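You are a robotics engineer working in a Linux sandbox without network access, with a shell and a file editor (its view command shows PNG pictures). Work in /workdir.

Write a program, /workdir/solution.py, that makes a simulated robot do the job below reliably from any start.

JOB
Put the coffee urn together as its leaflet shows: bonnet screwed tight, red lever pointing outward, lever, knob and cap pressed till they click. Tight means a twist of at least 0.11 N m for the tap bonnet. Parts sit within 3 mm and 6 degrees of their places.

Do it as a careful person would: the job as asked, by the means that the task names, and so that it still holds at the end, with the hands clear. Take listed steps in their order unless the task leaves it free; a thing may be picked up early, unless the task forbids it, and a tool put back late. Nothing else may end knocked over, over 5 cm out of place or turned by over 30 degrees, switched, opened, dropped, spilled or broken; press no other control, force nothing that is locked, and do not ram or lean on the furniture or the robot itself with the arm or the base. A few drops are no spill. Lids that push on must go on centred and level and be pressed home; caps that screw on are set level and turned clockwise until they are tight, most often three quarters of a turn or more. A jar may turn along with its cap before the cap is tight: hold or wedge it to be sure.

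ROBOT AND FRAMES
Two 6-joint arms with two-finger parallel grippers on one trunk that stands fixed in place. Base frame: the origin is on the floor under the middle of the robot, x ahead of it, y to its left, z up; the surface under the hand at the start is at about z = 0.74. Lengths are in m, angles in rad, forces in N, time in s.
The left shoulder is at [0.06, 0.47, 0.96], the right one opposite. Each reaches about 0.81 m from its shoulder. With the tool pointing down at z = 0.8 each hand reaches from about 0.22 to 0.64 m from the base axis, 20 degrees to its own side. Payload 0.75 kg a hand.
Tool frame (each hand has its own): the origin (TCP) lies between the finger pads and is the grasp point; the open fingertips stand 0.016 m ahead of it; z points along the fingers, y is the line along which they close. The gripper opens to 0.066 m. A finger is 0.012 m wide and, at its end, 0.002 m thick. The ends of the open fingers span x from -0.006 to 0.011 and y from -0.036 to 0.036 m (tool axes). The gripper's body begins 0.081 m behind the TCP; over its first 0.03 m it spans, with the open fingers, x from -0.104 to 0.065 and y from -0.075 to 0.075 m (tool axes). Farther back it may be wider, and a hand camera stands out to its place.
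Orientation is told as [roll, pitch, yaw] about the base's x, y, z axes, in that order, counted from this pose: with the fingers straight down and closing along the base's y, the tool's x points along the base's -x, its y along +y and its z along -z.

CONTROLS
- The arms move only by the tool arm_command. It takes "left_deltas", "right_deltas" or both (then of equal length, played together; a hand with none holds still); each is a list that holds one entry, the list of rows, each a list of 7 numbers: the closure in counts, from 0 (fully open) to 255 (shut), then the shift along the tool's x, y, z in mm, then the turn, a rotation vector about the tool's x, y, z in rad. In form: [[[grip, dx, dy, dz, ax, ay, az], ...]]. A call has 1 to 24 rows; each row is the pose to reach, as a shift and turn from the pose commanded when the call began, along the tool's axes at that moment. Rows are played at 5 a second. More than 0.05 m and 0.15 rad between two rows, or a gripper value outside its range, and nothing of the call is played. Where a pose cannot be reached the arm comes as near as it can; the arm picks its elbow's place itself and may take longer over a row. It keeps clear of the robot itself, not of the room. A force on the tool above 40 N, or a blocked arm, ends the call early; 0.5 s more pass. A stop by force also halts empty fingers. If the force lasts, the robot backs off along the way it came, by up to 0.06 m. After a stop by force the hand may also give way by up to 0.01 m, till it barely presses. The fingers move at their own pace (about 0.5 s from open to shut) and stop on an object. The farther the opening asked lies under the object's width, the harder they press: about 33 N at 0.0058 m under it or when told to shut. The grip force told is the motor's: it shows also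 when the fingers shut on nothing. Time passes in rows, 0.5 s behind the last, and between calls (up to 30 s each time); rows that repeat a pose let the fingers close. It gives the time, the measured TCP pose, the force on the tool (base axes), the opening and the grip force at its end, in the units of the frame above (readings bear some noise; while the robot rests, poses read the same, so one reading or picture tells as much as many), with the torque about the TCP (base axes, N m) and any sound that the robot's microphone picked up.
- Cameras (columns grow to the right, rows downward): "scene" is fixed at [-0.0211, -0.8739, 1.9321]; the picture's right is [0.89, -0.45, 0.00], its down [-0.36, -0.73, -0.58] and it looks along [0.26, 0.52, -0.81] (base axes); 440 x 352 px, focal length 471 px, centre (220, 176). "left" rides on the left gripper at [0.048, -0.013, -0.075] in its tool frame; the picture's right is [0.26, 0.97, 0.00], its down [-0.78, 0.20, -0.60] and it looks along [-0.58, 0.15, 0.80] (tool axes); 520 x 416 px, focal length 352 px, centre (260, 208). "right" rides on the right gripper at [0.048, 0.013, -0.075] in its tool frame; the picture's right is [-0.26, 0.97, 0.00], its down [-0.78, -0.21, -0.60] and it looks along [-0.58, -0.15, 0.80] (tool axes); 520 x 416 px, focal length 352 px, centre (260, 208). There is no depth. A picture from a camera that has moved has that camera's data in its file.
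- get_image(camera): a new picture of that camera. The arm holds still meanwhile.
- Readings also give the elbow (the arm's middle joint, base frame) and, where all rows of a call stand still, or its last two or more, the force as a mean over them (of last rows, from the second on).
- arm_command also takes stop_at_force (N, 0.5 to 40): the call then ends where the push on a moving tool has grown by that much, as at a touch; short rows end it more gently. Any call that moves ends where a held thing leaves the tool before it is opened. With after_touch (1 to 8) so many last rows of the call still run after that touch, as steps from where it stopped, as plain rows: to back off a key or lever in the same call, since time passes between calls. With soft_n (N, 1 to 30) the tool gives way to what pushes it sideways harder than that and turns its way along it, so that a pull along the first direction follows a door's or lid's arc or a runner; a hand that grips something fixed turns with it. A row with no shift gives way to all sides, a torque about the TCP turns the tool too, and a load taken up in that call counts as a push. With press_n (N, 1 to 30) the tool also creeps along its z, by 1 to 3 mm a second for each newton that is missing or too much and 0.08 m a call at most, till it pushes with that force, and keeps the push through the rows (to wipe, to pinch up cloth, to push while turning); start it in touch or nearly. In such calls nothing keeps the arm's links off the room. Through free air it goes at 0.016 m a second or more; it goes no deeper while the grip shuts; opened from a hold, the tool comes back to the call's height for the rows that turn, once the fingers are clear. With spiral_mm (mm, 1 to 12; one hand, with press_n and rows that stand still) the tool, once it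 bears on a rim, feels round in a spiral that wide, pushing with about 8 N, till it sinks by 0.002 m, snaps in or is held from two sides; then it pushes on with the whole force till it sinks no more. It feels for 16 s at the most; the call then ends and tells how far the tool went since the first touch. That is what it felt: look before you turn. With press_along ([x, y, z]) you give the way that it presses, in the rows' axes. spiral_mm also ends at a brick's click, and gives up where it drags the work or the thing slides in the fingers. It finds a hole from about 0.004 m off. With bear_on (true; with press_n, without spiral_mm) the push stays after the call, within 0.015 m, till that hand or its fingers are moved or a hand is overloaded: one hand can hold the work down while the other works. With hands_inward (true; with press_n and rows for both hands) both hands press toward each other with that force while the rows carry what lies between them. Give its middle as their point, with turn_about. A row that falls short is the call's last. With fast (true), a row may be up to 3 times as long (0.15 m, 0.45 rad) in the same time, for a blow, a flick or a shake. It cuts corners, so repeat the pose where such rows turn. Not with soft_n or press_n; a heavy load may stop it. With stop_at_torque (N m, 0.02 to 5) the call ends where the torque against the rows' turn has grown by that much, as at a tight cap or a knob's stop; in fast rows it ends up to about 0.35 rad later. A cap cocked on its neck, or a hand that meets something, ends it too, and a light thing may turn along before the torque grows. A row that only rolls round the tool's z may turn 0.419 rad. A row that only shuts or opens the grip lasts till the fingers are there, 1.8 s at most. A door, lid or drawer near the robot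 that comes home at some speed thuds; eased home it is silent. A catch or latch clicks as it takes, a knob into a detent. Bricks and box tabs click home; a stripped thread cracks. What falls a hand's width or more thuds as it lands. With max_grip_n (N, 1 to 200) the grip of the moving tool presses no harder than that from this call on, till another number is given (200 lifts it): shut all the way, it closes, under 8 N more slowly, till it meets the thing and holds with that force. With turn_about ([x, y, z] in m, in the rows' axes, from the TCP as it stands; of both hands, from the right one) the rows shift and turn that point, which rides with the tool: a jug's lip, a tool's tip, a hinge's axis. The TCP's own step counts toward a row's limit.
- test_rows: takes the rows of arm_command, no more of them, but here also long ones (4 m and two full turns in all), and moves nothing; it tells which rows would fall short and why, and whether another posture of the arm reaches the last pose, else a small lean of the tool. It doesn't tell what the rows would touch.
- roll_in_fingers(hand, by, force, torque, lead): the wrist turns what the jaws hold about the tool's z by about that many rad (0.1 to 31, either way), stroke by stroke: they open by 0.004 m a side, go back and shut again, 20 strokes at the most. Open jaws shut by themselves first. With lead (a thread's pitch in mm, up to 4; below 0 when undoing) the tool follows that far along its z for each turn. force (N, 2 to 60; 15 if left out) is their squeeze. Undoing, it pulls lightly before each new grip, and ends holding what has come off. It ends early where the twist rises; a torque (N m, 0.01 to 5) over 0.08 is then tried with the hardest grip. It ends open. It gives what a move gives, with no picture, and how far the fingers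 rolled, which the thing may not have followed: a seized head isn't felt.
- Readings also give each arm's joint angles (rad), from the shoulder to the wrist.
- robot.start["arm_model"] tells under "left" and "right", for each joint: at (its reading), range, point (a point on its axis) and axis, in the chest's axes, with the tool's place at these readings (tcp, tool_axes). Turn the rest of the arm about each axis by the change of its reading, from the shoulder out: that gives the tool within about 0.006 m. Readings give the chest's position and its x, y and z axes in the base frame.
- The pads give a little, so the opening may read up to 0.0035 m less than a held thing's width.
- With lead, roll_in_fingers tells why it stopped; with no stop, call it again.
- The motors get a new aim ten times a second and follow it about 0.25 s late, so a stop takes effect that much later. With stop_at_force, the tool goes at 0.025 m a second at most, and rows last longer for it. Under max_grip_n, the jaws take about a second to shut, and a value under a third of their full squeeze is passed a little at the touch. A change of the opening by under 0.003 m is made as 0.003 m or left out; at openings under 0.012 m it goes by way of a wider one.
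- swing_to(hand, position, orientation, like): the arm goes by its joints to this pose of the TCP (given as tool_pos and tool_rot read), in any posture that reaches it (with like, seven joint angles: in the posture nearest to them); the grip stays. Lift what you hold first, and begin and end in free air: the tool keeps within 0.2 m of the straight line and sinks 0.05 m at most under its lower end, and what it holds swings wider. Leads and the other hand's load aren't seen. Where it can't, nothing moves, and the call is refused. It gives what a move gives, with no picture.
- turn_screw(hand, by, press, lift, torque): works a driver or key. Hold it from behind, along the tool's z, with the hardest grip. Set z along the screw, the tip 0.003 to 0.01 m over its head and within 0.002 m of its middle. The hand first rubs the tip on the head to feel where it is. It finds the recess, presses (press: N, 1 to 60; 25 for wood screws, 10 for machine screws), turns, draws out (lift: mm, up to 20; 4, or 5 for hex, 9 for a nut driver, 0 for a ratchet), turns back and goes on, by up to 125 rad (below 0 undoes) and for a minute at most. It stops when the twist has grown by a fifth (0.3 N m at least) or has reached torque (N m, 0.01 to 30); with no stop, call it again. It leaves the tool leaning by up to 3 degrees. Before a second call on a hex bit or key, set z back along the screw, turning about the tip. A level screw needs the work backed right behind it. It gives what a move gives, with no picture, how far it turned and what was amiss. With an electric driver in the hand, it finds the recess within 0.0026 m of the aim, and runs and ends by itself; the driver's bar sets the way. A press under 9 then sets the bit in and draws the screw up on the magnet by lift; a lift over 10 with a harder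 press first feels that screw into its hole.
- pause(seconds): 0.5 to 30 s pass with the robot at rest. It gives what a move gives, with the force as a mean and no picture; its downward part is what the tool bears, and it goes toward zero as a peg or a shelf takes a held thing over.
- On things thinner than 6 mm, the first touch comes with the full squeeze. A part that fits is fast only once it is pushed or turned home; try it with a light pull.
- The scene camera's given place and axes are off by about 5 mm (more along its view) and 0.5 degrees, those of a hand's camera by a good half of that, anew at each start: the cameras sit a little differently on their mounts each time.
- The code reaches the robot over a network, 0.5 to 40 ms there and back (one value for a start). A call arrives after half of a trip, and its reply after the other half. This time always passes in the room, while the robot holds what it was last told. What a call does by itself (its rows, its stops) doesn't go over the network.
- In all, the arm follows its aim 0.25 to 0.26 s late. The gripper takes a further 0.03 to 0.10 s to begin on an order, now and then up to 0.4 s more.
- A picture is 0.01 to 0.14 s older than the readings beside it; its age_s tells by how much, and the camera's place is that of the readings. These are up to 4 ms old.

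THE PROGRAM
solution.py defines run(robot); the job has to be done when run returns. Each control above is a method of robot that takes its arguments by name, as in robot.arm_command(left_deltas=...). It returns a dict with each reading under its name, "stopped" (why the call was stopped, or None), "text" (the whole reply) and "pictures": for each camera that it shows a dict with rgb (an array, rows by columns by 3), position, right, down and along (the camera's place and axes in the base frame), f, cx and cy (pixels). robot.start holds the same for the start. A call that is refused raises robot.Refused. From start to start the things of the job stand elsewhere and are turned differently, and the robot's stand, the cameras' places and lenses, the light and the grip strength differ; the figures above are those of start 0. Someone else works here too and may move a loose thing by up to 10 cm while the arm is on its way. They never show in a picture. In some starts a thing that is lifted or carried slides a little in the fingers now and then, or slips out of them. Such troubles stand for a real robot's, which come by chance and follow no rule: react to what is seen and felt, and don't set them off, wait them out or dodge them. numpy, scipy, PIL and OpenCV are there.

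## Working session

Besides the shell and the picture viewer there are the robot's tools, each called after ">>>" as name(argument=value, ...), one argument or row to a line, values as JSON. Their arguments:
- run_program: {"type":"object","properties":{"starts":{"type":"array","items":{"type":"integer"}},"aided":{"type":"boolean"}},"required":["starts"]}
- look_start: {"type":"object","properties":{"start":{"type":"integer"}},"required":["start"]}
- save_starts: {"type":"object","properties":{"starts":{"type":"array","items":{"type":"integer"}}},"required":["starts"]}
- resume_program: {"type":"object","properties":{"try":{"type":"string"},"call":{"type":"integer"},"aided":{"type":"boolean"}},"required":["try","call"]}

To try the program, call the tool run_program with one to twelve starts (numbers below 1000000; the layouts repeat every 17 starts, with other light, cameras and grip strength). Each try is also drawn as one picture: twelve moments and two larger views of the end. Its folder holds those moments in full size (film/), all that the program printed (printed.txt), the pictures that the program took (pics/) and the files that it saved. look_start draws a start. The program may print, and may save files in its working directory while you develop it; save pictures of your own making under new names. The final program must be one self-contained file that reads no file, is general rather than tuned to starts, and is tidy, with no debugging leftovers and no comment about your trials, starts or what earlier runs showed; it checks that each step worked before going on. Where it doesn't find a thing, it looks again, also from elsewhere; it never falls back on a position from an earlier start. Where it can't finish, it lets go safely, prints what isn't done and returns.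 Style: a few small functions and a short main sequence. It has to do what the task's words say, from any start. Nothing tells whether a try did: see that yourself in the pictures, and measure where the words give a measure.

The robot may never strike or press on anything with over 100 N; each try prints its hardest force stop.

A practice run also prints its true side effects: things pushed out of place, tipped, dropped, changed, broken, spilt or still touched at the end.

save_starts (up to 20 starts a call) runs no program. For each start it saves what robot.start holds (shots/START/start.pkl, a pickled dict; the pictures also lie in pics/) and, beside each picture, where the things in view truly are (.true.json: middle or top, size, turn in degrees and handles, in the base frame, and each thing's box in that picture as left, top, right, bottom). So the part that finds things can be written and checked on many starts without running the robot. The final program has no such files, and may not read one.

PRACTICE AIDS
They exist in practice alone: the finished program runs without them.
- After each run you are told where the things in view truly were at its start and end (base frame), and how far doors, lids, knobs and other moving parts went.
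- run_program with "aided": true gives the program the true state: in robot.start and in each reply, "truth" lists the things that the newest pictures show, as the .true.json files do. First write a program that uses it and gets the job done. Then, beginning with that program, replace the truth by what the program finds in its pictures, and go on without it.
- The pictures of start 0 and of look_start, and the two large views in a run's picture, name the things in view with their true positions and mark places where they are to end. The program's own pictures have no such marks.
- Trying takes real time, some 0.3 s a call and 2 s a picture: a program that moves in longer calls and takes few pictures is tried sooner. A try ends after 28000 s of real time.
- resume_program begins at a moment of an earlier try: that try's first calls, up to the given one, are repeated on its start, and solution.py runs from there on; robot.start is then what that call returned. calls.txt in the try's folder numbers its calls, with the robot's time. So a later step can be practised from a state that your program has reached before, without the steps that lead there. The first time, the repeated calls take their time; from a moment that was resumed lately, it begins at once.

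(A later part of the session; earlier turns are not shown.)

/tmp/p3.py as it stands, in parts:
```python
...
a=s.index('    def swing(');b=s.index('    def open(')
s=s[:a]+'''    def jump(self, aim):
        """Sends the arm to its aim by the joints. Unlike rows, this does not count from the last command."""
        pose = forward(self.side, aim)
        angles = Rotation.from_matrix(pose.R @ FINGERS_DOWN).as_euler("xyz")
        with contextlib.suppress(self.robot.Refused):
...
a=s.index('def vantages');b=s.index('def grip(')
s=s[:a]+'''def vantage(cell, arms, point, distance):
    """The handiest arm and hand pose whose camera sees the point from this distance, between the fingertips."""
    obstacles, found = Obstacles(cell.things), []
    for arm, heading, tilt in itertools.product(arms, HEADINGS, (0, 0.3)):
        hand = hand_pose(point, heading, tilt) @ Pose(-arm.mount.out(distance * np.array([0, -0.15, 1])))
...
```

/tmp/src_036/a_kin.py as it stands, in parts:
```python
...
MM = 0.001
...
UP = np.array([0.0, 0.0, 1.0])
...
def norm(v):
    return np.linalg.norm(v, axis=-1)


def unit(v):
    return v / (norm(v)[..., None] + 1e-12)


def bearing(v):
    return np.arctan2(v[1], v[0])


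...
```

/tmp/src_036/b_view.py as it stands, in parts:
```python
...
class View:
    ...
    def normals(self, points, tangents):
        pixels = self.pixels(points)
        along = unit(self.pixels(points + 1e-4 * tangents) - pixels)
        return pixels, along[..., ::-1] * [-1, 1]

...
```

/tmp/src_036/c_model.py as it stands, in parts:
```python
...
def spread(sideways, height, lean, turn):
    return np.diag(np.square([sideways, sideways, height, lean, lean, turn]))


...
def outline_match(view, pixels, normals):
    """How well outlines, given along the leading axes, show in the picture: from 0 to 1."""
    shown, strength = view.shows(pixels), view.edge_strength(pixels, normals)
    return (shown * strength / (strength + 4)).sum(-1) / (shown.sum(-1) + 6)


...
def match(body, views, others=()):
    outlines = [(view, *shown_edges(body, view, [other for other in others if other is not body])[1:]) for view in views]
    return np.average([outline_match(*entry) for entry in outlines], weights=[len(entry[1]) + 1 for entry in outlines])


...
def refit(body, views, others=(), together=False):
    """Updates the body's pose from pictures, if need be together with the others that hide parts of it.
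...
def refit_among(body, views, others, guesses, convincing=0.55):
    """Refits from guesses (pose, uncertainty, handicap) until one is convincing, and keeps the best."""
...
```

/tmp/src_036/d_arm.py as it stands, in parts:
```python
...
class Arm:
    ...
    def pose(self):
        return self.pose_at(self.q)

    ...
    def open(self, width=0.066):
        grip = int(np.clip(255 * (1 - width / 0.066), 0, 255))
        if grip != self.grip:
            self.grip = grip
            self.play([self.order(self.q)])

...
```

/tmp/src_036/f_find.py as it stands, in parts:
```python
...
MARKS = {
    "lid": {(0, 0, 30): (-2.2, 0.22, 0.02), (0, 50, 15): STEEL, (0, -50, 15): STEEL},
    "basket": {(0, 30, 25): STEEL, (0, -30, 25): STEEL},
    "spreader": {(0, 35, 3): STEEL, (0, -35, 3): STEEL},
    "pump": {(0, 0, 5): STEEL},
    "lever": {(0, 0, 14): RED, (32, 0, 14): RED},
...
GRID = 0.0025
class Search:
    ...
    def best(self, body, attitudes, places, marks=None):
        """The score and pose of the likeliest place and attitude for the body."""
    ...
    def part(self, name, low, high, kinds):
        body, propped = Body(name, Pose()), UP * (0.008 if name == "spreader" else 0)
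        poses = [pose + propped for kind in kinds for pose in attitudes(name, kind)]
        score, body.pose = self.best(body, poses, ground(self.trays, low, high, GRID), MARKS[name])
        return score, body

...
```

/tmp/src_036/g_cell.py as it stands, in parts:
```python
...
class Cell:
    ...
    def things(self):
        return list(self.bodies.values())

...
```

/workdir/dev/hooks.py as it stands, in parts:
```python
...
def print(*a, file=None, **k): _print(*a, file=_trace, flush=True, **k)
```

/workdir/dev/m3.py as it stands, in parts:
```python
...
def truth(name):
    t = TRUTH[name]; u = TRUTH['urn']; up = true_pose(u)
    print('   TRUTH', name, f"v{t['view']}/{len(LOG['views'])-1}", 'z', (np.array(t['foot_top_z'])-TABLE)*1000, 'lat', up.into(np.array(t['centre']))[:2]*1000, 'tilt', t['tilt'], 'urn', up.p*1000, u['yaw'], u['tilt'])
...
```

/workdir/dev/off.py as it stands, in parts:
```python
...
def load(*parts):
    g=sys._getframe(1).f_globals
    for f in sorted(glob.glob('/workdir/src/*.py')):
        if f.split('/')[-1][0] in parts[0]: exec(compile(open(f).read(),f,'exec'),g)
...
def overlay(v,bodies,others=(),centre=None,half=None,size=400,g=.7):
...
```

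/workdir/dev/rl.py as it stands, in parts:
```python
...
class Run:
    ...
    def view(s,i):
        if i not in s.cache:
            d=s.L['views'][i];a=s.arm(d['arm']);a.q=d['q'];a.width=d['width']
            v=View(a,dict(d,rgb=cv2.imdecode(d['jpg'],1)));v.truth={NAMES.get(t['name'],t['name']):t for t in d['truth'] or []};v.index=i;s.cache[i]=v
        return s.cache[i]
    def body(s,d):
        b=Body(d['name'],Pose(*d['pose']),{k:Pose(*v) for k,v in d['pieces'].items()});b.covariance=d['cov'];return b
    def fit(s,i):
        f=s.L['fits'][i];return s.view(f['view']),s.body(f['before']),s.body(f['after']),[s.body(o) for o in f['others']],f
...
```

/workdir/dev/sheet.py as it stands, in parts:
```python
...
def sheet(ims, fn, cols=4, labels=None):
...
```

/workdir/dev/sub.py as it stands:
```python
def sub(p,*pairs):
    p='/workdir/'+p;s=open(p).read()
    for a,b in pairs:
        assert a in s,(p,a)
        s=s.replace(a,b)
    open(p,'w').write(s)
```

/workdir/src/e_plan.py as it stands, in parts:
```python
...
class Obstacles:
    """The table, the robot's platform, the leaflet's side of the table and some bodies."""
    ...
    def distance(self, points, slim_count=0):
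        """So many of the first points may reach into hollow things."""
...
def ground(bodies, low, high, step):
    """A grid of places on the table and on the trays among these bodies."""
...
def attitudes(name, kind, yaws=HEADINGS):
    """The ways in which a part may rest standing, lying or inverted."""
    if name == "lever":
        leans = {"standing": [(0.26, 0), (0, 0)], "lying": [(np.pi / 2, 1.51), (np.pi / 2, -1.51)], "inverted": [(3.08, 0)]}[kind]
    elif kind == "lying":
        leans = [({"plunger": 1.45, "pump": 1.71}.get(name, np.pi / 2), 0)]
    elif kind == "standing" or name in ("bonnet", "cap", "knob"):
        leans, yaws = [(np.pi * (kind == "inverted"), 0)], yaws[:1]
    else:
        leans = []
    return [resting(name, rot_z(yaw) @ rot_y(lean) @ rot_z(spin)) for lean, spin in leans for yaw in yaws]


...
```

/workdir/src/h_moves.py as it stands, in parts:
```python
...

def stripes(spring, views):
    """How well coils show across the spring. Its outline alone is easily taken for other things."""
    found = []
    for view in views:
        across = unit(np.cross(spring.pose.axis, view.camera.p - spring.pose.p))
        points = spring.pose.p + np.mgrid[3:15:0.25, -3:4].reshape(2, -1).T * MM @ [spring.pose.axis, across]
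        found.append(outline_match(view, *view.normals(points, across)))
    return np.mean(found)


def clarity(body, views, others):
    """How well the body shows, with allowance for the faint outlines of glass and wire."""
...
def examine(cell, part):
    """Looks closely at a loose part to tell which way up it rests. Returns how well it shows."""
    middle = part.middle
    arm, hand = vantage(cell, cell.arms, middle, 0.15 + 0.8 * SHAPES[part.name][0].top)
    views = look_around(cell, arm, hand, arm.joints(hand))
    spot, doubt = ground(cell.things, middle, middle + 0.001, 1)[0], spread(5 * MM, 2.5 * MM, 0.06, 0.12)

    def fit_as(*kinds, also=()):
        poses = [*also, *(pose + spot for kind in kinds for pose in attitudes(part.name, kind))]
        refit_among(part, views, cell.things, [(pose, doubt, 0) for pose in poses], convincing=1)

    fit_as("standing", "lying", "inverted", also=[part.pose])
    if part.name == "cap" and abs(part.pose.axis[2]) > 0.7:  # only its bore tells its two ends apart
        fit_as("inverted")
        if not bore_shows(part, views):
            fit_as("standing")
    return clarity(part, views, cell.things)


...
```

```bash
cd /workdir; grep -h "EXAM spring" runs/03[0-8]_start*/trace.txt runs/02*_start*/trace.txt | head -40; grep -l "EXAM spring" runs/0*/trace.txt; cat dev/hooks.py | head -80
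```

```text
 EXAM spring v77 q0.55 lean 2/0 at [ 519.0 -401.0  752.0] err [-2.0  1.0  0.0] tv77
 EXAM spring v75 q0.41 lean 1/0 at [ 523.0 -557.0  747.0] err [-1.0 -0.0 -1.0] tv75
 EXAM spring v82 q0.42 lean 2/0 at [ 370.0 -471.0  748.0] err [-0.0  0.0 -0.0] tv82
 EXAM spring v78 q0.66 lean 88/90 at [417.0 325.0 751.0] err [-12.0 812.0   5.0] tv52
 EXAM spring v100 q0.57 lean 86/90 at [427.0 313.0 751.0] err [ -2.0 800.0   5.0] tv98
 EXAM spring v122 q0.70 lean 89/90 at [430.0 310.0 752.0] err [  1.0 797.0   6.0] tv108
 EXAM spring v144 q0.65 lean 86/90 at [437.0 290.0 752.0] err [  8.0 777.0   6.0] tv131
 EXAM spring v166 q0.60 lean 81/90 at [437.0 276.0 754.0] err [  8.0 763.0   8.0] tv152
 EXAM spring v188 q0.00 lean 81/90 at [437.0 278.0 754.0] err [  8.0 765.0   8.0] tv174
 EXAM spring v210 q0.00 lean 81/90 at [436.0 277.0 754.0] err [  7.0 764.0   8.0] tv197
 EXAM spring v232 q0.00 lean 81/90 at [435.0 270.0 754.0] err [  6.0 757.0   8.0] tv218
 EXAM spring v77 q0.51 lean 1/0 at [ 320.0 -432.0  752.0] err [ 0.0  1.0 -0.0] tv77
 EXAM spring v82 q0.53 lean 2/0 at [ 298.0 -307.0  752.0] err [-3.0  2.0 -0.0] tv82
 EXAM spring v77 q0.57 lean 1/0 at [ 619.0 -366.0  753.0] err [-2.0  4.0  1.0] tv77
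 EXAM spring v78 q0.57 lean 2/0 at [ 457.0 -427.0  752.0] err [-1.0  0.0  0.0] tv78
 EXAM spring v105 q0.50 lean 94/90 at [ 545.0 -427.0  750.0] err [ -3.0 -15.0  -0.0] tv105
 EXAM spring v127 q0.50 lean 95/90 at [ 545.0 -427.0  750.0] err [ -3.0 -15.0   0.0] tv127
 EXAM spring v149 q0.49 lean 95/90 at [ 544.0 -427.0  751.0] err [ -4.0 -15.0   1.0] tv149
 EXAM spring v171 q0.50 lean 94/90 at [ 545.0 -427.0  750.0] err [ -3.0 -15.0  -0.0] tv171
 EXAM spring v193 q0.52 lean 75/90 at [369.0 293.0 753.0] err [-179.0  705.0    3.0] tv193
 EXAM spring v215 q0.72 lean 67/90 at [367.0 294.0 755.0] err [-181.0  706.0    5.0] tv215
 EXAM spring v237 q0.54 lean 89/90 at [362.0 301.0 750.0] err [-186.0  713.0    0.0] tv237
 EXAM spring v89 q0.56 lean 89/90 at [ 446.0 -324.0  751.0] err [-0.0  0.0  1.0] tv89
 EXAM spring v95 q0.48 lean 89/90 at [334.0   4.0 747.0] err [-1.0  9.0  1.0] tv95
 EXAM spring v100 q0.49 lean 2/180 at [336.0   0.0 746.0] err [ 0.0  3.0 -2.0] tv100
 EXAM spring v90 q0.36 lean 88/90 at [ 481.0 -175.0  746.0] err [-2.0 -9.0  0.0] tv90
 EXAM spring v98 q0.42 lean 88/90 at [313.0 -73.0 743.0] err [-4.0  7.0 -3.0] tv98
 EXAM spring v103 q0.40 lean 87/90 at [312.0 -82.0 746.0] err [-4.0  7.0  0.0] tv103
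 EXAM spring v127 q0.47 lean 1/0 at [381.0 -89.0 747.0] err [-2.0  1.0 -1.0] tv127
 EXAM spring v153 q0.30 lean 91/90 at [ 364.0 -176.0  750.0] err [  1.0 -10.0   4.0] tv153
 EXAM spring v160 q0.52 lean 3/180 at [305.0  22.0 751.0] err [-8.0 -2.0  3.0] tv160
 EXAM spring v209 q0.26 lean 2/90 at [ 317.0 -206.0  744.0] err [-4.0  1.0 -2.0] tv209
 EXAM spring v234 q0.48 lean 91/90 at [ 318.0 -203.0  743.0] err [-3.0  4.0 -3.0] tv234
 EXAM spring v256 q0.52 lean 93/90 at [ 318.0 -203.0  741.0] err [-3.0  4.0 -5.0] tv256
 EXAM spring v287 q0.05 lean 91/90 at [ 471.0 -135.0  743.0] err [ 35.0 219.0 -11.0] tv285
 EXAM spring v331 q0.07 lean 87/90 at [ 542.0 -414.0  748.0] err [106.0 -60.0  -6.0] tv329
 EXAM spring v257 q0.20 lean 89/90 at [ 431.0 -271.0  750.0] err [ 1.0 -2.0  0.0] tv257
 EXAM spring v282 q0.49 lean 88/90 at [ 432.0 -268.0  749.0] err [ 2.0  1.0 -1.0] tv282
 EXAM spring v287 q0.32 lean 88/90 at [324.0  -3.0 746.0] err [ 5.0  2.0 -0.0] tv287
 EXAM spring v292 q0.15 lean 85/90 at [309.0   9.0 749.0] err [0.0 3.0 3.0] tv292
runs/022_start77/trace.txt
runs/023_start76/trace.txt
runs/023_start80/trace.txt
runs/035_start119/trace.txt
runs/035_start121/trace.txt
runs/035_start124/trace.txt
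runs/035_start127/trace.txt
runs/035_start129/trace.txt
runs/035_start131/trace.txt
runs/035_start132/trace.txt
runs/035_start134/trace.txt
runs/038_start111/trace.txt
runs/038_start113/trace.txt
runs/038_start120/trace.txt
runs/038_start125/trace.txt
runs/038_start128/trace.txt
runs/038_start133/trace.txt


# ===== dev hooks
import pickle, time, copy
LOG = dict(views=[], fits=[], moves=[], notes=[])
TRUTH = {}
NAMES={'coffee urn':'urn','tap plunger':'plunger','tap spring':'spring','tap bonnet':'bonnet','tap lever':'lever','gauge seal':'seal','gauge tube':'tube','gauge cap':'cap','pump tube':'pump','grounds basket':'basket','water spreader':'spreader','urn lid':'lid','sight knob':'knob'}
np.set_printoptions(precision=1, suppress=True, linewidth=200, floatmode='fixed')
def true_pose(t):
    n=t['name'];R=rot_z(np.radians(t['yaw']-90));p=np.r_[t['centre'][:2],t['foot_top_z'][0]]
    if n=='coffee urn': p=p+R@[-.027,-.026,0]
    if n=='tap lever': p=p+R@[-.0165,0,0]
    return Pose(p,R)
def plain(b): return dict(name=b.name, pose=(b.pose.p.copy(), b.pose.R.copy()), pieces={k:(v.p.copy(), v.R.copy()) for k,v in b.pieces.items()}, cov=b.covariance.copy())
def _look(self):
    r = self.robot.get_image(camera=self.name); pic = r['pictures'][self.name]
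    v = View(self, pic); v.index = len(LOG['views'])
    for t in r.get('truth') or []:
        if t['name'] in NAMES: TRUTH[NAMES[t['name']]] = dict(t, view=v.index)
    LOG['views'].append(dict(arm=self.name, q=self.q, width=self.width, f=pic['f'], cx=pic['cx'], cy=pic['cy'], t=self.reply['t'], truth=r.get('truth'),
        jpg=cv2.imencode('.png', pic['rgb'])[1]))
    return v
Arm.look = _look
_refit = refit
VERBOSE = True; SURVEYED = [0]
def refit(body, views, others=(), **k):
    before = plain(body); p0 = body.pose; view = views[-1]
    q = _refit(body, views, others, **k)
    import sys
    f = sys._getframe(1); tag = f.f_code.co_name
    if tag == 'refit_among': tag = sys._getframe(2).f_code.co_name + '*'
    LOG['fits'].append(dict(view=view.index, views=[v.index for v in views], tag=tag, before=before, after=plain(body), quality=q, others=[plain(o) for o in others if o is not body]))
    if VERBOSE and view.index >= SURVEYED[0]: print(f"  fit{len(LOG['fits'])-1} v{view.index} {tag} {'+'.join(list(body.pieces)[:2])} q{q:.2f} d", p0.twist_to(body.pose)*[1e3,1e3,1e3,57.3,57.3,57.3])
    return q
_play = Arm.play
def play(self, aims, **options):
    q0 = self.q; _play(self, aims, **options); r = self.reply; n = self.name
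    extra = [l for l in r['text'].split('\n') if not l.startswith(('t:', 'left_', 'right_', 'chest', 'left joints allow', 'right joints allow')) and l.strip()]
    LOG['moves'].append(dict(arm=n, q0=q0, aims=np.array(aims), q=self.q, trim=self.trim.copy(), F=r[n+'_contact_force'], T=r[n+'_wrist_torque'], t=r['t'], w=self.width, g=r[n+'_grasp_force'], extra=extra, held=self.held and self.held.name))
    extra = [l for l in extra if 'picture' not in l.lower() and not l.startswith(('truth', 'stops so far'))]
    if extra or r['stopped']: print('  TEXT', r['t'], r['stopped'], [e[:150] for e in extra[:3]])
Arm.play = play
def dump(cell):
    LOG['cal'] = {a.name: dict(zero=a.zero, shift=a.shift, mount=(a.mount.p, a.mount.R), table_colour=a.table_colour) for a in cell.arms}
    pickle.dump(LOG, open('log.pkl', 'wb'))
def force(arm): return np.array(arm.reply[arm.name+'_contact_force'])
_print, _trace = print, open('trace.txt', 'w')
def print(*a, file=None, **k): _print(*a, file=_trace, flush=True, **k)
```

```bash
cd /workdir; sed -n '/^def refit/,$p' src/c_model.py | head -110; grep -n "spring" src/c_model.py; cat dev/off.py
```

```text
def refit(body, views, others=(), together=False):
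    """Updates the body's pose from pictures, if need be together with the others that hide parts of it.
    Returns how well its outline shows, or 0 when it is out of view."""
    def move(pose):
        for other in others if together else ():
            other.pose = pose @ body.pose.inv() @ other.pose
        body.pose = pose

    others = [other for other in others if other is not body]
    prior, certainty = body.pose, np.linalg.inv(body.covariance)
    shift = best_shift(body, views, others)
    if shift is None:
        return 0.0
    move(prior + shift)
    for reach in (7, 5, 4, 3, 2, 2):
        information, pull = certainty.copy(), certainty @ body.pose.twist_to(prior)
        for view in views:
            points, pixels, normals = shown_edges(body, view, others)
            distance, weight = view.nearest_edges(pixels, normals, reach)
            weight *= 60 / (weight.sum() + 60)
            motion = image_motion(view, points, normals)
            rows = np.c_[motion, np.cross(points - body.pose.p, motion)]
            evidence = rows.T @ (rows * weight[:, None])
            doubt = np.linalg.inv(np.eye(6) + evidence @ CAMERA_DOUBT)
            information += doubt @ evidence
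            pull += doubt @ rows.T @ (weight * distance)
        move(body.pose.nudged(np.linalg.solve(information, pull)))
    body.covariance = np.linalg.inv((information + information.T) / 2)
    return match(body, views, others)


def refit_among(body, views, others, guesses, convincing=0.55):
    """Refits from guesses (pose, uncertainty, handicap) until one is convincing, and keeps the best."""
    fits = []
    for body.pose, body.covariance, handicap in guesses:
        fits.append((refit(body, views, others) - handicap, body.pose))
        score, body.pose = max(fits, key=lambda fit: fit[0])
        if len(fits) > 1 and score > convincing:
            break
91:    "spring": [Lathe([4.4, 0, 6.2, 0, 6.2, 16.3, 4.4, 16.3, 4.4, 0])],
from data import *; from sheet import *
import glob,time
def load(*parts):
    g=sys._getframe(1).f_globals
    for f in sorted(glob.glob('/workdir/src/*.py')):
        if f.split('/')[-1][0] in parts[0]: exec(compile(open(f).read(),f,'exec'),g)
load('abc')
class FakeArm:
    def __init__(s,name):
        s.name=name;s.side=1 if name=='left' else -1;s.zero=np.zeros(6);s.shift=np.zeros(3);s.mount=nominal_mount(s.side)
    def take(s,r):
        n=s.name;s.read=Pose(r[n+'_tool_pos'],Rotation.from_euler('xyz',r[n+'_tool_rot']).as_matrix()@FINGERS_DOWN);s.q=inverse(s.side,s.read,r[n+'_joint angles'][5]<0);s.width=r[n+'_gripper_width']
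    def pose_at(s,q): return forward(s.side,q+s.zero)+s.shift
def views_of(L,arm):
    V=[]
    for l in L:
        if l['arm']==arm.name: arm.take(l['r']);V.append(View(arm,l['pic']))
    return V
def dots(im,uv,col=(255,255,0),scale=1,rad=0):
    for u,v in uv:
        if abs(u)<5000 and abs(v)<5000: cv2.circle(im,(int(round((u+.5)*scale-.5)),int(round((v+.5)*scale-.5))),rad,col,-1)

def calibrated(L,n):
    a=FakeArm(n);V=views_of(L,a);calibrate_mount(a,V);calibrate_colour(a,V)
    for v in V: v.place();v.mask_fingers()
    return a,V,calibrate_arm(a,V)
def cached(s):
    import os
    L=survey(s);fn=f'/tmp/cal{s}.pkl';out={}
    if not os.path.exists(fn):
        d={}
        for n in('right','left'):
            a,V,t=calibrated(L,n);d[n]=(a.zero,a.shift,a.mount.p,a.mount.R,a.table_colour,t.p,t.R)
        pickle.dump(d,open(fn,'wb'))
    for n,d in pickle.load(open(fn,'rb')).items():
        a=FakeArm(n);a.zero,a.shift,a.mount,a.table_colour=d[0],d[1],Pose(d[2],d[3]),d[4];out[n]=(a,views_of(L,a),Pose(d[5],d[6]))
    return out,truth(L)
NAMES={'coffee urn':'urn','tap plunger':'plunger','tap spring':'spring','tap bonnet':'bonnet','tap lever':'lever','gauge seal':'seal','gauge tube':'tube','gauge cap':'cap','pump tube':'pump','grounds basket':'basket','water spreader':'spreader','urn lid':'lid','sight knob':'knob','parts tray':'right tray','parts tray L':'left tray'}
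def true_pose(t):
    n=t['name'];R=rot_z(np.radians(t['yaw']-90));p=np.r_[t['centre'][:2],t['foot_top_z'][0]]
    if n=='coffee urn': p=p+R@[-.027,-.026,0]
    if n=='tap lever': p=p+R@[-.0165,0,0]
    if n=='parts tray': R=rot_z(np.radians(t['yaw']+90))
    return Pose(p,R)
def overlay(v,bodies,others=(),centre=None,half=None,size=400,g=.7):
    if centre is None: M=np.array([[-1.,0,519],[0,-1,415]]);wh=(520,416);k=1
    else:
        c=v.pixels(centre);k=size/2/(v.f*half/v.camera.into(centre)[2]);M=np.array([[-k,0,size/2+c[0]*k],[0,-k,size/2+c[1]*k]]);wh=(size,size)
    im=cv2.warpAffine(gam(v.rgb,g),M,wh,flags=cv2.INTER_CUBIC)
    for b in bodies:
        uv=v.pixels(b.edges(v,[o for o in others if o is not b],3.5)[0]);dots(im,uv[v.shows(uv)]@M[:,:2].T+M[:,2],rad=1)
    return im
```

```bash
cd /workdir/dev; cat > t66.py <<'E'
from rl import *
load('h')
import re
def exams():
    for d in sorted(glob.glob('/workdir/runs/03[58]_start*')):
        L=[l for l in open(d+'/trace.txt') if 'EXAM spring' in l] if glob.glob(d+'/log.pkl') else []
        if not L: continue
        r=Run(d.split('/')[-1])
        for l in L:
            v=int(re.search(r'spring v(\d+)',l).group(1))
            F=[i for i,f in enumerate(r.L['fits']) if f['view']==v and f['before']['name']=='spring']
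            if not F: continue
            _,b0,_,o,f=r.fit(F[0]);V=[r.view(k) for k in f['views']]
            yield d.split('/')[-1],l,V,b0,o
if __name__=='__main__':
    T=[];N=[]
    for d,l,V,b0,o in exams():
        t=V[-1].truth.get('spring')
        if t is None or norm(np.array(t['centre'])-b0.middle)>.03: continue
        print(d,l.strip()[:90],'yaw',t['yaw'],'start err',((b0.middle-t['centre'])/MM).round())
        for v in V:
            T.append(overlay(v,[],[],np.array(t['centre']),.022,150));N.append(f"{d[-3:]} v{v.index}")
    sheet(T,'/workdir/view/a.png',8,N)
E
time python3 t66.py
```

```text
035_start119 EXAM spring v77 q0.55 lean 2/0 at [ 519.0 -401.0  752.0] err [-2.0  1.0  0.0] tv77 yaw -83.0 start err [-0.0  1.0 -0.0]
035_start121 EXAM spring v75 q0.41 lean 1/0 at [ 523.0 -557.0  747.0] err [-1.0 -0.0 -1.0] tv75 yaw 165.0 start err [-2.0 -1.0 -0.0]
035_start124 EXAM spring v82 q0.42 lean 2/0 at [ 370.0 -471.0  748.0] err [-0.0  0.0 -0.0] tv82 yaw 4.0 start err [-2.0 -1.0  0.0]
035_start129 EXAM spring v77 q0.51 lean 1/0 at [ 320.0 -432.0  752.0] err [ 0.0  1.0 -0.0] tv77 yaw -124.0 start err [-2.0 -0.0  0.0]
035_start131 EXAM spring v82 q0.53 lean 2/0 at [ 298.0 -307.0  752.0] err [-3.0  2.0 -0.0] tv82 yaw 45.0 start err [-3.0  0.0  0.0]
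035_start134 EXAM spring v78 q0.57 lean 2/0 at [ 457.0 -427.0  752.0] err [-1.0  0.0  0.0] tv78 yaw -1.0 start err [-1.0 -1.0  0.0]
035_start134 EXAM spring v105 q0.50 lean 94/90 at [ 545.0 -427.0  750.0] err [ -3.0 -15.0  -0.0] tv105 yaw -84.0 start err [-2.0 -2.0  2.0]
035_start134 EXAM spring v127 q0.50 lean 95/90 at [ 545.0 -427.0  750.0] err [ -3.0 -15.0   0.0] tv127 yaw -84.0 start err [ 1.0 -2.0 -0.0]
035_start134 EXAM spring v149 q0.49 lean 95/90 at [ 544.0 -427.0  751.0] err [ -4.0 -15.0   1.0] tv149 yaw -84.0 start err [ -5.0 -15.0   3.0]
035_start134 EXAM spring v171 q0.50 lean 94/90 at [ 545.0 -427.0  750.0] err [ -3.0 -15.0  -0.0] tv171 yaw -84.0 start err [ 2.0 -1.0  2.0]
038_start111 EXAM spring v89 q0.56 lean 89/90 at [ 446.0 -324.0  751.0] err [-0.0  0.0  1.0] tv89 yaw -11.0 start err [-3.0 -2.0  2.0]
038_start111 EXAM spring v95 q0.48 lean 89/90 at [334.0   4.0 747.0] err [-1.0  9.0  1.0] tv95 yaw 1.0 start err [-2.0  5.0  0.0]
038_start111 EXAM spring v100 q0.49 lean 2/180 at [336.0   0.0 746.0] err [ 0.0  3.0 -2.0] tv100 yaw 138.0 start err [-3.0  5.0  0.0]
038_start113 EXAM spring v90 q0.36 lean 88/90 at [ 481.0 -175.0  746.0] err [-2.0 -9.0  0.0] tv90 yaw -179.0 start err [-1.0 -1.0  2.0]
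038_start113 EXAM spring v98 q0.42 lean 88/90 at [313.0 -73.0 743.0] err [-4.0  7.0 -3.0] tv98 yaw 45.0 start err [-5.0  0.0  0.0]
038_start113 EXAM spring v103 q0.40 lean 87/90 at [312.0 -82.0 746.0] err [-4.0  7.0  0.0] tv103 yaw -1.0 start err [-3.0  9.0  0.0]
038_start113 EXAM spring v127 q0.47 lean 1/0 at [381.0 -89.0 747.0] err [-2.0  1.0 -1.0] tv127 yaw -39.0 start err [-3.0  1.0  0.0]
038_start113 EXAM spring v153 q0.30 lean 91/90 at [ 364.0 -176.0  750.0] err [  1.0 -10.0   4.0] tv153 yaw 3.0 start err [-2.0 -3.0  2.0]
038_start113 EXAM spring v160 q0.52 lean 3/180 at [305.0  22.0 751.0] err [-8.0 -2.0  3.0] tv160 yaw 6.0 start err [-1.0 -5.0  0.0]
038_start120 EXAM spring v209 q0.26 lean 2/90 at [ 317.0 -206.0  744.0] err [-4.0  1.0 -2.0] tv209 yaw 8.0 start err [-1.0 -2.0  2.0]
038_start120 EXAM spring v234 q0.48 lean 91/90 at [ 318.0 -203.0  743.0] err [-3.0  4.0 -3.0] tv234 yaw 8.0 start err [-4.0  1.0  2.0]
038_start120 EXAM spring v256 q0.52 lean 93/90 at [ 318.0 -203.0  741.0] err [-3.0  4.0 -5.0] tv256 yaw 8.0 start err [-5.0 -1.0 -3.0]
038_start128 EXAM spring v257 q0.20 lean 89/90 at [ 431.0 -271.0  750.0] err [ 1.0 -2.0  0.0] tv257 yaw 97.0 start err [ 1.0 -0.0  2.0]
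038_start128 EXAM spring v282 q0.49 lean 88/90 at [ 432.0 -268.0  749.0] err [ 2.0  1.0 -1.0] tv282 yaw 97.0 start err [-1.0 -1.0  0.0]
038_start128 EXAM spring v287 q0.32 lean 88/90 at [324.0  -3.0 746.0] err [ 5.0  2.0 -0.0] tv287 yaw -134.0 start err [-5.0  5.0  0.0]
038_start128 EXAM spring v292 q0.15 lean 85/90 at [309.0   9.0 749.0] err [0.0 3.0 3.0] tv292 yaw -138.0 start err [ 6.0 -7.0  0.0]
038_start128 EXAM spring v314 q0.48 lean 87/90 at [311.0   4.0 746.0] err [ 2.0 -2.0  0.0] tv314 yaw -138.0 start err [2.0 2.0 6.0]
038_start133 EXAM spring v93 q0.52 lean 1/0 at [323.0 -39.0 747.0] err [ 3.0  0.0 -1.0] tv93 yaw 96.0 start err [ 3.0 -1.0 -0.0]
038_start133 EXAM spring v120 q0.49 lean 2/0 at [368.0  -9.0 748.0] err [-4.0 -2.0  0.0] tv120 yaw 74.0 start err [ 4.0 -2.0  0.0]
real	0m6.570s
user	0m3.954s
sys	0m1.019s
```

View /workdir/view/a.png

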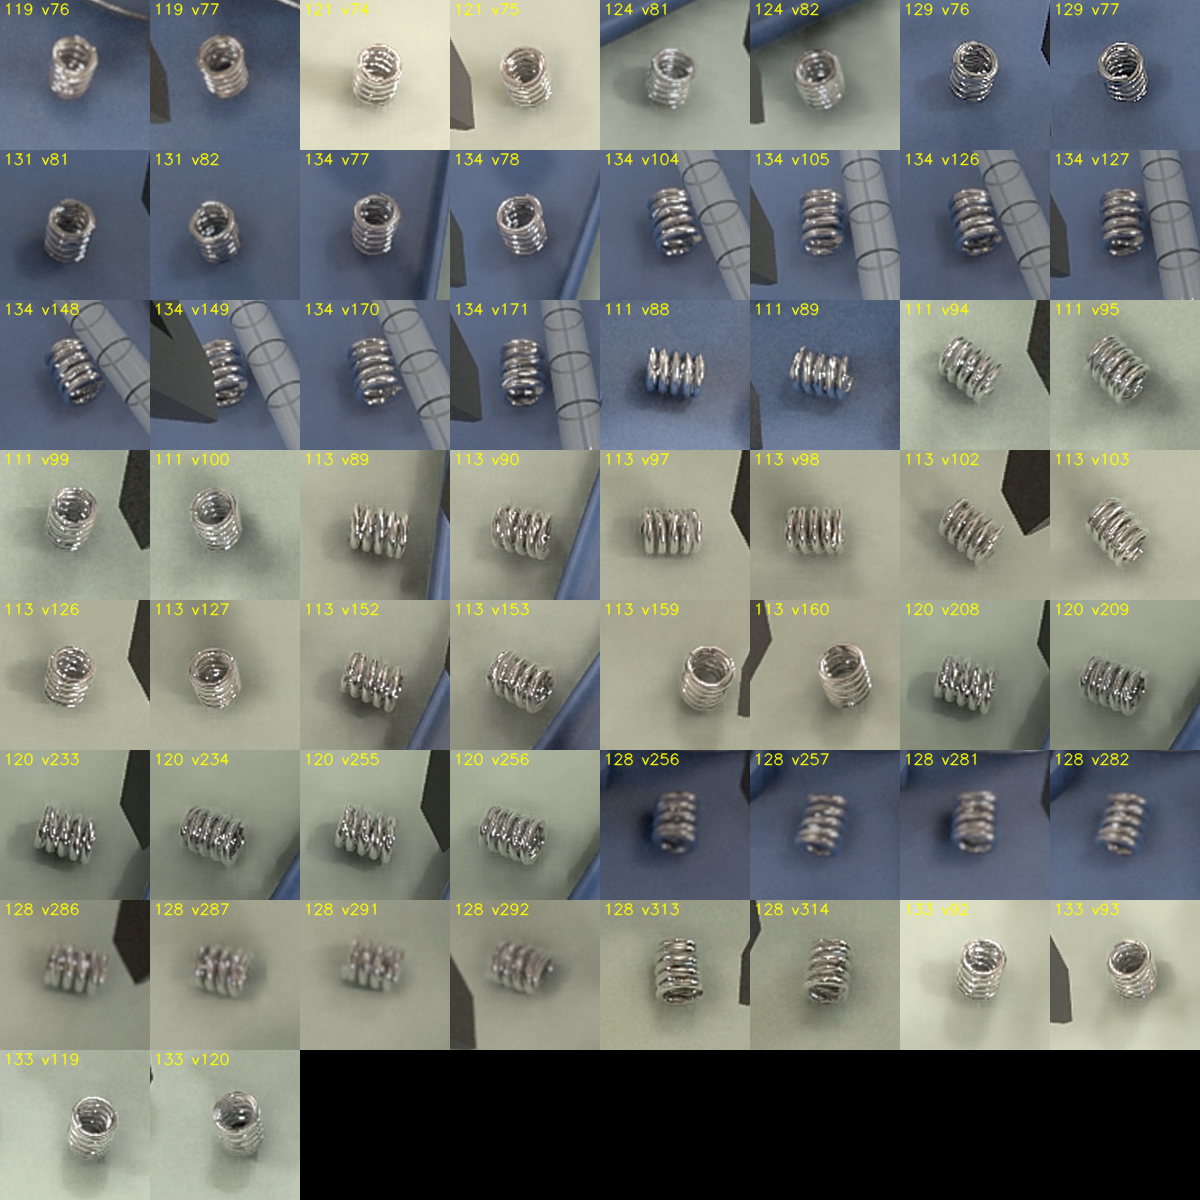

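```bash
cd /workdir/dev; cat > t67.py <<'E'
from t66 import *
R={k:[] for k in('match','min','sum','prod','stripes')}
for d,l,V,b0,o in exams():
    t=V[-1].truth.get('spring')
    if t is None or norm(np.array(t['centre'])-b0.middle)>.03: continue
    middle=b0.middle;part=b0;spot=ground(o,middle,middle+.001,1)[0];doubt=spread(5*MM,2.5*MM,.06,.12)
    poses=[part.pose,*(p+spot for k in('standing','lying','inverted') for p in attitudes('spring',k))];F=[]
    for p in poses:
        part.pose,part.covariance=p,doubt
        m=refit(part,V,o);F.append((m,stripes(part,V),part.middle,part.pose.lean,np.degrees(bearing(part.pose.axis))))
    s=d[-3:]+f" v{V[-1].index} T{t.get('tilt',0):3.0f}"
    for k,f in dict(match=lambda e:e[0],min=lambda e:min(e[:2]),sum=lambda e:e[0]+e[1],prod=lambda e:e[0]*e[1],stripes=lambda e:e[1]).items():
        e=max(F,key=f);err=norm((e[2]-t['centre'])[:2])/MM;ok=(abs(e[3]-1.57)<.6)==(abs(t.get('tilt',0)-90)<30)
        R[k].append((err,ok,1.4*min(e[:2])))
        if k in('match','prod','stripes'): s+=f" | {k} m{e[0]:.2f} s{e[1]:.2f} e{err:4.1f} {'ok ' if ok else 'BAD'} {e[4]%180:3.0f}"
    print(s,flush=True)
for k,v in R.items():
    v=np.array(v);print(k,'err>6',(v[:,0]>6).sum(),'mean',v[:,0].mean().round(1),'bad',(v[:,1]==0).sum(),'faint',(v[:,2]<.28).sum())
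E
time python3 t67.py
```

```text
119 v77 T  0 | match m0.55 s0.35 e 2.7 ok  154 | prod m0.55 s0.35 e 2.7 ok  154 | stripes m0.54 s0.35 e 2.7 ok  157
121 v75 T  0 | match m0.41 s0.34 e 1.1 ok  106 | prod m0.41 s0.34 e 1.1 ok  106 | stripes m0.41 s0.34 e 1.1 ok  106
124 v82 T  0 | match m0.42 s0.32 e 1.4 ok   99 | prod m0.42 s0.32 e 1.4 ok   99 | stripes m0.42 s0.32 e 1.4 ok   99
129 v77 T  0 | match m0.51 s0.38 e 1.2 ok   95 | prod m0.51 s0.38 e 1.2 ok   95 | stripes m0.51 s0.38 e 1.2 ok   95
131 v82 T  0 | match m0.53 s0.36 e 3.4 ok   18 | prod m0.53 s0.36 e 3.4 ok   18 | stripes m0.53 s0.36 e 3.4 ok   18
134 v78 T  0 | match m0.57 s0.35 e 0.6 ok   68 | prod m0.57 s0.35 e 0.6 ok   68 | stripes m0.57 s0.35 e 0.6 ok   68
134 v105 T 90 | match m0.50 s0.14 e15.1 ok   15 | prod m0.34 s0.52 e 1.4 ok  180 | stripes m0.34 s0.52 e 1.4 ok  180
134 v127 T 90 | match m0.50 s0.14 e15.1 ok   12 | prod m0.35 s0.52 e 1.0 ok    0 | stripes m0.35 s0.52 e 1.0 ok    0
134 v149 T 90 | match m0.48 s0.14 e15.2 ok   12 | prod m0.31 s0.41 e 0.7 ok  165 | stripes m0.28 s0.42 e 1.0 ok  164
134 v171 T 90 | match m0.50 s0.13 e15.0 ok   12 | prod m0.35 s0.43 e 4.5 ok    3 | stripes m0.33 s0.44 e 3.9 ok    3
111 v89 T 90 | match m0.38 s0.29 e 5.5 ok  101 | prod m0.36 s0.42 e 3.6 ok   73 | stripes m0.32 s0.45 e 3.6 ok   75
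111 v95 T 90 | match m0.36 s0.39 e 6.9 ok   88 | prod m0.35 s0.42 e 6.9 ok   88 | stripes m0.35 s0.42 e 6.9 ok   88
111 v100 T180 | match m0.37 s0.35 e 3.6 ok    6 | prod m0.37 s0.35 e 3.6 ok    6 | stripes m0.37 s0.35 e 3.6 ok    6
113 v90 T 90 | match m0.43 s0.26 e 9.1 ok   92 | prod m0.31 s0.39 e 5.1 ok  122 | stripes m0.31 s0.39 e 5.1 ok  122
113 v98 T 90 | match m0.36 s0.46 e 4.9 ok  137 | prod m0.36 s0.46 e 4.9 ok  137 | stripes m0.28 s0.50 e 7.2 ok  152
113 v103 T 90 | match m0.39 s0.18 e11.0 ok   96 | prod m0.38 s0.30 e 8.3 ok  105 | stripes m0.29 s0.31 e 9.3 ok   78
113 v127 T  0 | match m0.38 s0.34 e 2.4 ok   65 | prod m0.38 s0.34 e 2.4 ok   65 | stripes m0.38 s0.34 e 2.4 ok   65
113 v153 T 90 | match m0.33 s0.12 e 3.3 ok  165 | prod m0.28 s0.33 e 5.7 ok  136 | stripes m0.28 s0.33 e 5.7 ok  136
113 v160 T180 | match m0.42 s0.35 e 7.3 ok   51 | prod m0.42 s0.35 e 7.3 ok   51 | stripes m0.42 s0.35 e 7.3 ok   51
120 v209 T 90 | match m0.33 s0.19 e 4.7 BAD  88 | prod m0.31 s0.34 e 5.4 ok  115 | stripes m0.29 s0.35 e 4.5 ok  102
120 v234 T 90 | match m0.34 s0.36 e 5.2 ok  104 | prod m0.34 s0.36 e 5.2 ok  104 | stripes m0.34 s0.36 e 5.2 ok  104
120 v256 T 90 | match m0.31 s0.13 e 1.6 ok    2 | prod m0.30 s0.38 e 4.6 ok  102 | stripes m0.30 s0.38 e 4.6 ok  102
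128 v257 T 90 | match m0.36 s0.14 e 2.3 ok   92 | prod m0.29 s0.40 e 1.0 ok    0 | stripes m0.29 s0.40 e 1.0 ok    0
128 v282 T 90 | match m0.35 s0.36 e 1.5 ok   13 | prod m0.34 s0.38 e 2.2 ok    1 | stripes m0.31 s0.40 e 2.3 ok  180
128 v287 T 90 | match m0.32 s0.22 e 4.9 ok  177 | prod m0.29 s0.32 e 3.8 ok  147 | stripes m0.23 s0.34 e 5.6 ok  125
128 v292 T 90 | match m0.29 s0.12 e 6.1 ok   30 | prod m0.24 s0.35 e 3.7 ok  133 | stripes m0.24 s0.35 e 3.7 ok  133
128 v314 T 90 | match m0.34 s0.39 e 2.9 ok  135 | prod m0.34 s0.39 e 2.9 ok  135 | stripes m0.31 s0.42 e 3.3 ok  135
133 v93 T  0 | match m0.39 s0.38 e 3.2 ok   10 | prod m0.39 s0.38 e 3.2 ok   10 | stripes m0.39 s0.38 e 3.2 ok   10
133 v120 T  0 | match m0.37 s0.35 e 4.8 ok  152 | prod m0.37 s0.35 e 4.8 ok  152 | stripes m0.36 s0.36 e 4.7 ok  155
match err>6 9 mean 5.6 bad 1 faint 10
min err>6 3 mean 3.9 bad 1 faint 0
sum err>6 3 mean 3.5 bad 0 faint 0
prod err>6 3 mean 3.5 bad 0 faint 0
stripes err>6 4 mean 3.7 bad 0 faint 0
real	2m3.980s
user	2m1.560s
sys	0m3.127s
```

```bash
cd /workdir; grep -h "MOVED" runs/0{21,35,37,38}_start*/trace.txt | awk '{print $2, $NF}' | sort | uniq -c | sort -k2,2 -k3,3n | awk '{printf "%s:%s x%s  ", $2,$3,$1} END {print ""}'; grep -n "def fallen" -A4 src/c_model.py; sed -n 84,112p src/c_model.py; grep -v "  fit" runs/038_start119/trace.txt | grep -A28 "DROP knob" | cut -c1-200
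```

```text
basket:0 x5  basket:35 x1  basket:49 x1  basket:54 x1  bonnet:0 x4  cap:0 x2  cap:87 x1  cap:90 x1  cap:180 x2  knob:69 x1  knob:90 x1  knob:180 x1  lever:0 x1  lever:15 x1  lever:18 x1  lever:90 x1  lid:0 x2  lid:3 x1  plunger:0 x1  plunger:78 x2  plunger:83 x8  pump:96 x2  pump:98 x3  pump:99 x1  pump:103 x1  seal:0 x1  seal:90 x8  seal:180 x1  spreader:1 x1  spreader:7 x1  spring:0 x3  spring:90 x8  tube:0 x3  tube:85 x1  tube:90 x3  urn:0 x2  
124:    def fallen(self):
125-        return self.pose.lean > 1
126-
127-    @property
128-    def middle(self):
TAP, GAUGE, POT = (133, 0), (0, 124), (0, 0)
SHAPES = {
    "pot": [Lathe([0, 5, 85.7, 5, 85.7, 26, 80, 27, 80, 174.5, 77.2, 174.5, 77.2, 38, 0, 38])],
    "handles": [Box((78, -21.5, 147), (101.5, 21.5, 155.5), angle) for angle in np.radians([-40, 140])],
    "tap": [Lathe([0, 19.5, 5, 19.5, 5, 35.5, 13.6, 35.5, 13.8, 71, 10.4, 71, 8.9, 69.5, 8.9, 46, 0, 46], TAP)],
    "gauge": [Lathe([0, 34.5, 13.8, 34.5, 13.8, 58.3, 11.8, 58.3, 10.4, 57, 10.4, 46, 0, 46], GAUGE)],
    "plunger": [Lathe([0, 0, 7, 0, 8.5, 1.5, 8.5, 27, 11.7, 27, 11.7, 29.3, 3.4, 29.3, 3.4, 65, 0, 65])],
    "spring": [Lathe([4.4, 0, 6.2, 0, 6.2, 16.3, 4.4, 16.3, 4.4, 0])],
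    "bonnet": [Lathe([0, 19, 14.5, 19, 14.5, 0, 18.3, 0, 18.3, 33.6, 5.9, 33.6, 4.2, 31.8, 4.2, 20, 0, 20])],
    "lever": [Lathe([0, 0, 9, 0, 9, 19.8, 0, 19.8]), Box((6.5, -6.5, 9), (41, 6.5, 17.9))],
    "seal": [Lathe([6.3, 1.3, 7.6, 0, 8.7, 0, 10, 1.3, 10, 25.2, 8.7, 26.5, 7.6, 26.5, 6.3, 25.2, 6.3, 1.3])],
    "tube": [Lathe([0, 0, 6, 0, 6, 31, 6, 46, 6, 61, 6, 76, 6, 91, 6, 122, 0, 122])],
    "cap": [Lathe([0, 12, 6.3, 12, 6.3, 0, 10, 0, 10, 13, 10, 15.5, 8.5, 17, 0, 17])],
    "pump": [Lathe([0, 0, 22, 0, 24.8, 3.6, 6, 16.6, 6, 66, 11, 66, 11, 68.5, 6, 68.5, 6, 144, 4.5, 145.7, 0, 145.7])],
    "basket": [Lathe([0, 0, 55, 0, 55, 47.4, 52.3, 47.4, 52.3, 3.6, 9.8, 3.6, 9.8, 45.5, 6.5, 45.5, 6.5, 1, 0, 1])],
    "spreader": [Lathe([0, 0, 57, 0, 57, 3, 11.7, 3, 11.7, 19, 6.6, 19, 6.6, 1, 0, 1])],
    "lid": [Lathe([0, 0, 75, 0, 75, 9, 83.4, 9, 83.4, 10.5, 20, 23.4, 20, 38.4, 14.1, 38.4, 14.1, 20.5, 0, 20.5])],
    "knob": [Lathe([0, 0, 11.5, 0, 13.3, 1.7, 13.3, 11, 18, 11, 18, 24.8, 13, 29.7, 0, 29.7])],
    "right tray": [peg(35, -85, 9.6, 29), peg(-29.5, 80.5, 12, 18)],
}
TRAY_RIM = [Box((-163, -133, 0), (163, 133, 4))] + [Box((x - 3, -133, 0), (x + 3, 133, 12.5)) for x in (-160, 160)] \
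    + [Box((-163, y - 3, 0), (163, y + 3, 12.5)) for y in (-130, 130)]
FITTINGS = {
    "pot": [Box((78, -7, 36), (125, 7, 58), angle) for angle in (0, np.pi / 2)],
    "right tray": TRAY_RIM + [peg(-30.5, 15.5, 4, 14), peg(-92, 78.5, 4, 14), Box((-127, 69, 0), (-120, 88, 15))],
    "left tray": TRAY_RIM + [Box((-126, y - 4, 0), (-55, y + 4, 12)) for y in (-80.5, 0)],
}
GLASS = ("tube", "knob")

DROP knob at [475.0 191.0 898.0] t1074/1248 03:26:19
  TEXT 1249.4 None ['heard: thud']
knob: the knob slipped out of the fingers
  MOVED knob v182->v183 [ 121.0 -247.0    7.0] to [457.0 176.0 761.0] tilt 69
STOCK t1308/1350 03:27:51 missing [] ["knob off 3 fallen False {'name': 'sight knob', 'centre': [0.457, 0.176, 0.761], 'size': [0.036, 0.036, 0.029], 'yaw': -131.0, 'tilt': 69, 'foot_top_z': [0.738, 0
== knob t1308/1350 03:27:51
  expect knob v204 0.47
 EXAM knob v204 q0.47 lean 3/69 at [457.0 177.0 759.0] err [ 0.0  1.0 -2.0] tv204
 route left c1.5 tilt 40 None
  expect urn v207 0.63
  expect knob v208 0.36
  expect knob v209 0.21
 grip w34.3 g29.4
  hold err [3.3 3.8 0.9] lean 1/69 w34.3
  hold err [ 0.1  5.1 -2.6] lean 0/69 w34.3
 lowered l left [-0.3 -0.1  7.7] F [ 3.5 -3.9  6.2]
 engaged h198.7 lat [-0.2 -0.3]
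  push l 2 left [-0.6  0.2  7.8] F [  9.2 -10.1   1.9] w34.3
  push l 5 left [-2.0  1.5  8.2] F [ 1.4 -1.7  2.3] w34.3
  push l 9 left [-3.9  3.6  9.2] F [-5.7  5.3  2.2] w34.3
  push l 13 left [-5.0  4.5  9.1] F [-2.6  1.7  8.9] w34.3
  push l 16 left [-5.7  5.0  8.9] F [-2.3 -0.2 11.9] w34.3
  push l 19 left [-6.0  5.1  8.2] F [ 8.2 -9.9 17.1] w34.3
  push l 21 left [-6.0  5.1  7.7] F [ 1.0 -3.3 15.1] w34.2
  push l 22 left [-6.2  5.7  7.6] F [ 6.5 -7.6 17.8] w34.2
  expect urn v214 0.50
 INSPECT knob False 3.66 d[1.3 2.6 7.1] lean 22.0 yaw 2 fast False TRUE v214 d[-0.1  0.5  6.1] tilt 61 yaw -117 urn [524.0 -53.0] -97.0 0
knob: the knob is not on the urn
STOCK t1502/1544 03:31:46 missing [] ["knob off 212 fallen False {'name': 'sight knob', 'centre': [0.524, -0.054, 0.958], 'size': [0.036, 0.036, 0.029], 'yaw': 146.0, 'tilt': 61, 'foot_top_z': [0.932,grep: runs/037_start*/trace.txt: No such file or directory
```

```bash
cd /workdir; cp -r src /tmp/src_038; cd dev; cat > /tmp/ed.py <<'E'
import sys; sys.path.insert(0,'/workdir/dev')
import os; os.chdir('/workdir')
from sub import sub
old='''def stripes(spring, views):
    """How well coils show across the spring. Its outline alone is easily taken for other things."""
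    found = []
    for view in views:
        across = unit(np.cross(spring.pose.axis, view.camera.p - spring.pose.p))
        points = spring.pose.p + np.mgrid[3:15:0.25, -3:4].reshape(2, -1).T * MM @ [spring.pose.axis, across]
        found.append(outline_match(view, *view.normals(points, across)))
    return np.mean(found)


'''
sub('src/h_moves.py',(old,''),('fit_as("standing", "lying", "inverted", also','fit_as("standing", "lying", "leaning", "inverted", also'))
sub('src/c_model.py',('def refit_among(',old+'def refit_among('),
 ('''        fits.append((refit(body, views, others) - handicap, body.pose))
''','''        score = refit(body, views, others) - handicap
        fits.append((score + (stripes(body, views) - 0.35 if body.name == "spring" else 0), body.pose))
'''))
sub('src/e_plan.py',('''    """The ways in which a part may rest standing, lying or inverted."""
    if name == "lever":
''','''    """The ways in which a part may rest standing, lying, leaning or inverted."""
    if kind == "leaning":
        leans = [(1.2, 0)] if name == "knob" else []
    elif name == "lever":
'''))
sub('src/f_find.py',('''        score, body.pose = self.best(body, poses, ground(self.trays, low, high, GRID), MARKS[name])
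''','''        places = ground(self.trays, low, high, GRID)
        score, body.pose = self.best(body, poses, places[Obstacles([]).distance(places + 0.03 * UP) > 0], MARKS[name])
'''))
E
python3 /tmp/ed.py; cat > t68.py <<'E'
from rl import *
load('h')
import re
for d in sorted(glob.glob('/workdir/runs/03[58]_start*')):
    L=[l for l in open(d+'/trace.txt') if 'EXAM knob' in l] if glob.glob(d+'/log.pkl') else []
    if not L: continue
    r=Run(d.split('/')[-1])
    for l in L:
        v=int(re.search(r'knob v(\d+)',l).group(1))
        F=[i for i,f in enumerate(r.L['fits']) if f['view']==v and f['before']['name']=='knob']
        _,part,_,o,f=r.fit(F[0]);V=[r.view(k) for k in f['views']];middle=part.middle
        spot=ground(o,middle,middle+.001,1)[0];doubt=spread(5*MM,2.5*MM,.06,.12);s=''
        for k in('standing','lying','leaning','inverted'):
            refit_among(part,V,o,[(p+spot,doubt,0) for p in attitudes('knob',k)],1);s+=f" {k} {match(part,V,o):.2f} {np.degrees(part.pose.lean):.0f}"
        print(d[-3:],l.strip()[:80],s,flush=True)
print(Obstacles([]).distance(np.array([[.6,0,.77],[.7,0,.77],[.7,.5,.77],[.19,.2,.77]])))
E
time python3 t68.py; python3 - <<'E'
from lay import T
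print(max((v['centre'][0],k,s) for s in T for k,v in T[s].items() if 'leaflet' not in k and 'urn' not in k) if isinstance(T,dict) else type(T))
E
```

```text
119 EXAM knob v240 q0.49 lean 1/0 at [339.0 426.0 754.0] err [-0.0  2.0 -0.0] tv240  standing 0.37 1 lying 0.21 88 leaning 0.25 69 inverted 0.28 178
121 EXAM knob v222 q0.81 lean 0/0 at [342.0 398.0 760.0] err [-1.0 -2.0  2.0] tv222  standing 0.62 0 lying 0.35 87 leaning 0.44 67 inverted 0.40 179
129 EXAM knob v231 q0.72 lean 0/0 at [339.0 369.0 759.0] err [ 0.0 -2.0  1.0] tv231  standing 0.56 0 lying 0.32 88 leaning 0.37 65 inverted 0.38 179
131 EXAM knob v250 q0.32 lean 89/90 at [231.0 551.0 758.0] err [ 1.0  5.0 -0.0] tv25  standing 0.14 1 lying 0.25 89 leaning 0.19 68 inverted 0.14 179
131 EXAM knob v255 q0.29 lean 89/90 at [322.0 179.0 758.0] err [ 4.0  3.0 -0.0] tv25  standing 0.12 2 lying 0.22 89 leaning 0.14 68 inverted 0.10 177
131 EXAM knob v260 q0.36 lean 0/0 at [312.0 180.0 755.0] err [4.0 4.0 1.0] tv260  standing 0.28 0 lying 0.15 87 leaning 0.18 66 inverted 0.20 178
111 EXAM knob v289 q0.71 lean 179/180 at [541.0 408.0 760.0] err [-1.0 -1.0  2.0] tv  standing 0.53 0 lying 0.35 86 leaning 0.39 67 inverted 0.54 179
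111 EXAM knob v294 q0.27 lean 90/90 at [ 335.0 -118.0  759.0] err [-1.0  2.0  1.0] t  standing 0.15 3 lying 0.21 90 leaning 0.16 69 inverted 0.12 180
111 EXAM knob v316 q0.33 lean 90/90 at [ 335.0 -118.0  760.0] err [-1.0  2.0  2.0] t  standing 0.13 3 lying 0.25 90 leaning 0.15 70 inverted 0.13 178
111 EXAM knob v321 q0.41 lean 0/0 at [ 325.0 -120.0  756.0] err [-1.0  1.0  2.0] tv3  standing 0.32 0 lying 0.17 88 leaning 0.19 66 inverted 0.23 179
119 EXAM knob v204 q0.47 lean 3/69 at [457.0 177.0 759.0] err [ 0.0  1.0 -2.0] tv204  standing 0.35 2 lying 0.31 86 leaning 0.53 68 inverted 0.29 174
119 EXAM knob v260 q0.30 lean 87/61 at [720.0  68.0 765.0] err [ 196.0  122.0 -193.0  standing 0.18 3 lying 0.23 88 leaning 0.28 67 inverted 0.18 176
[ 0.0 -0.0  0.0  0.0]
(0.65, 'gauge seal', 9)
real	1m43.755s
user	1m44.638s
sys	0m2.428s
```

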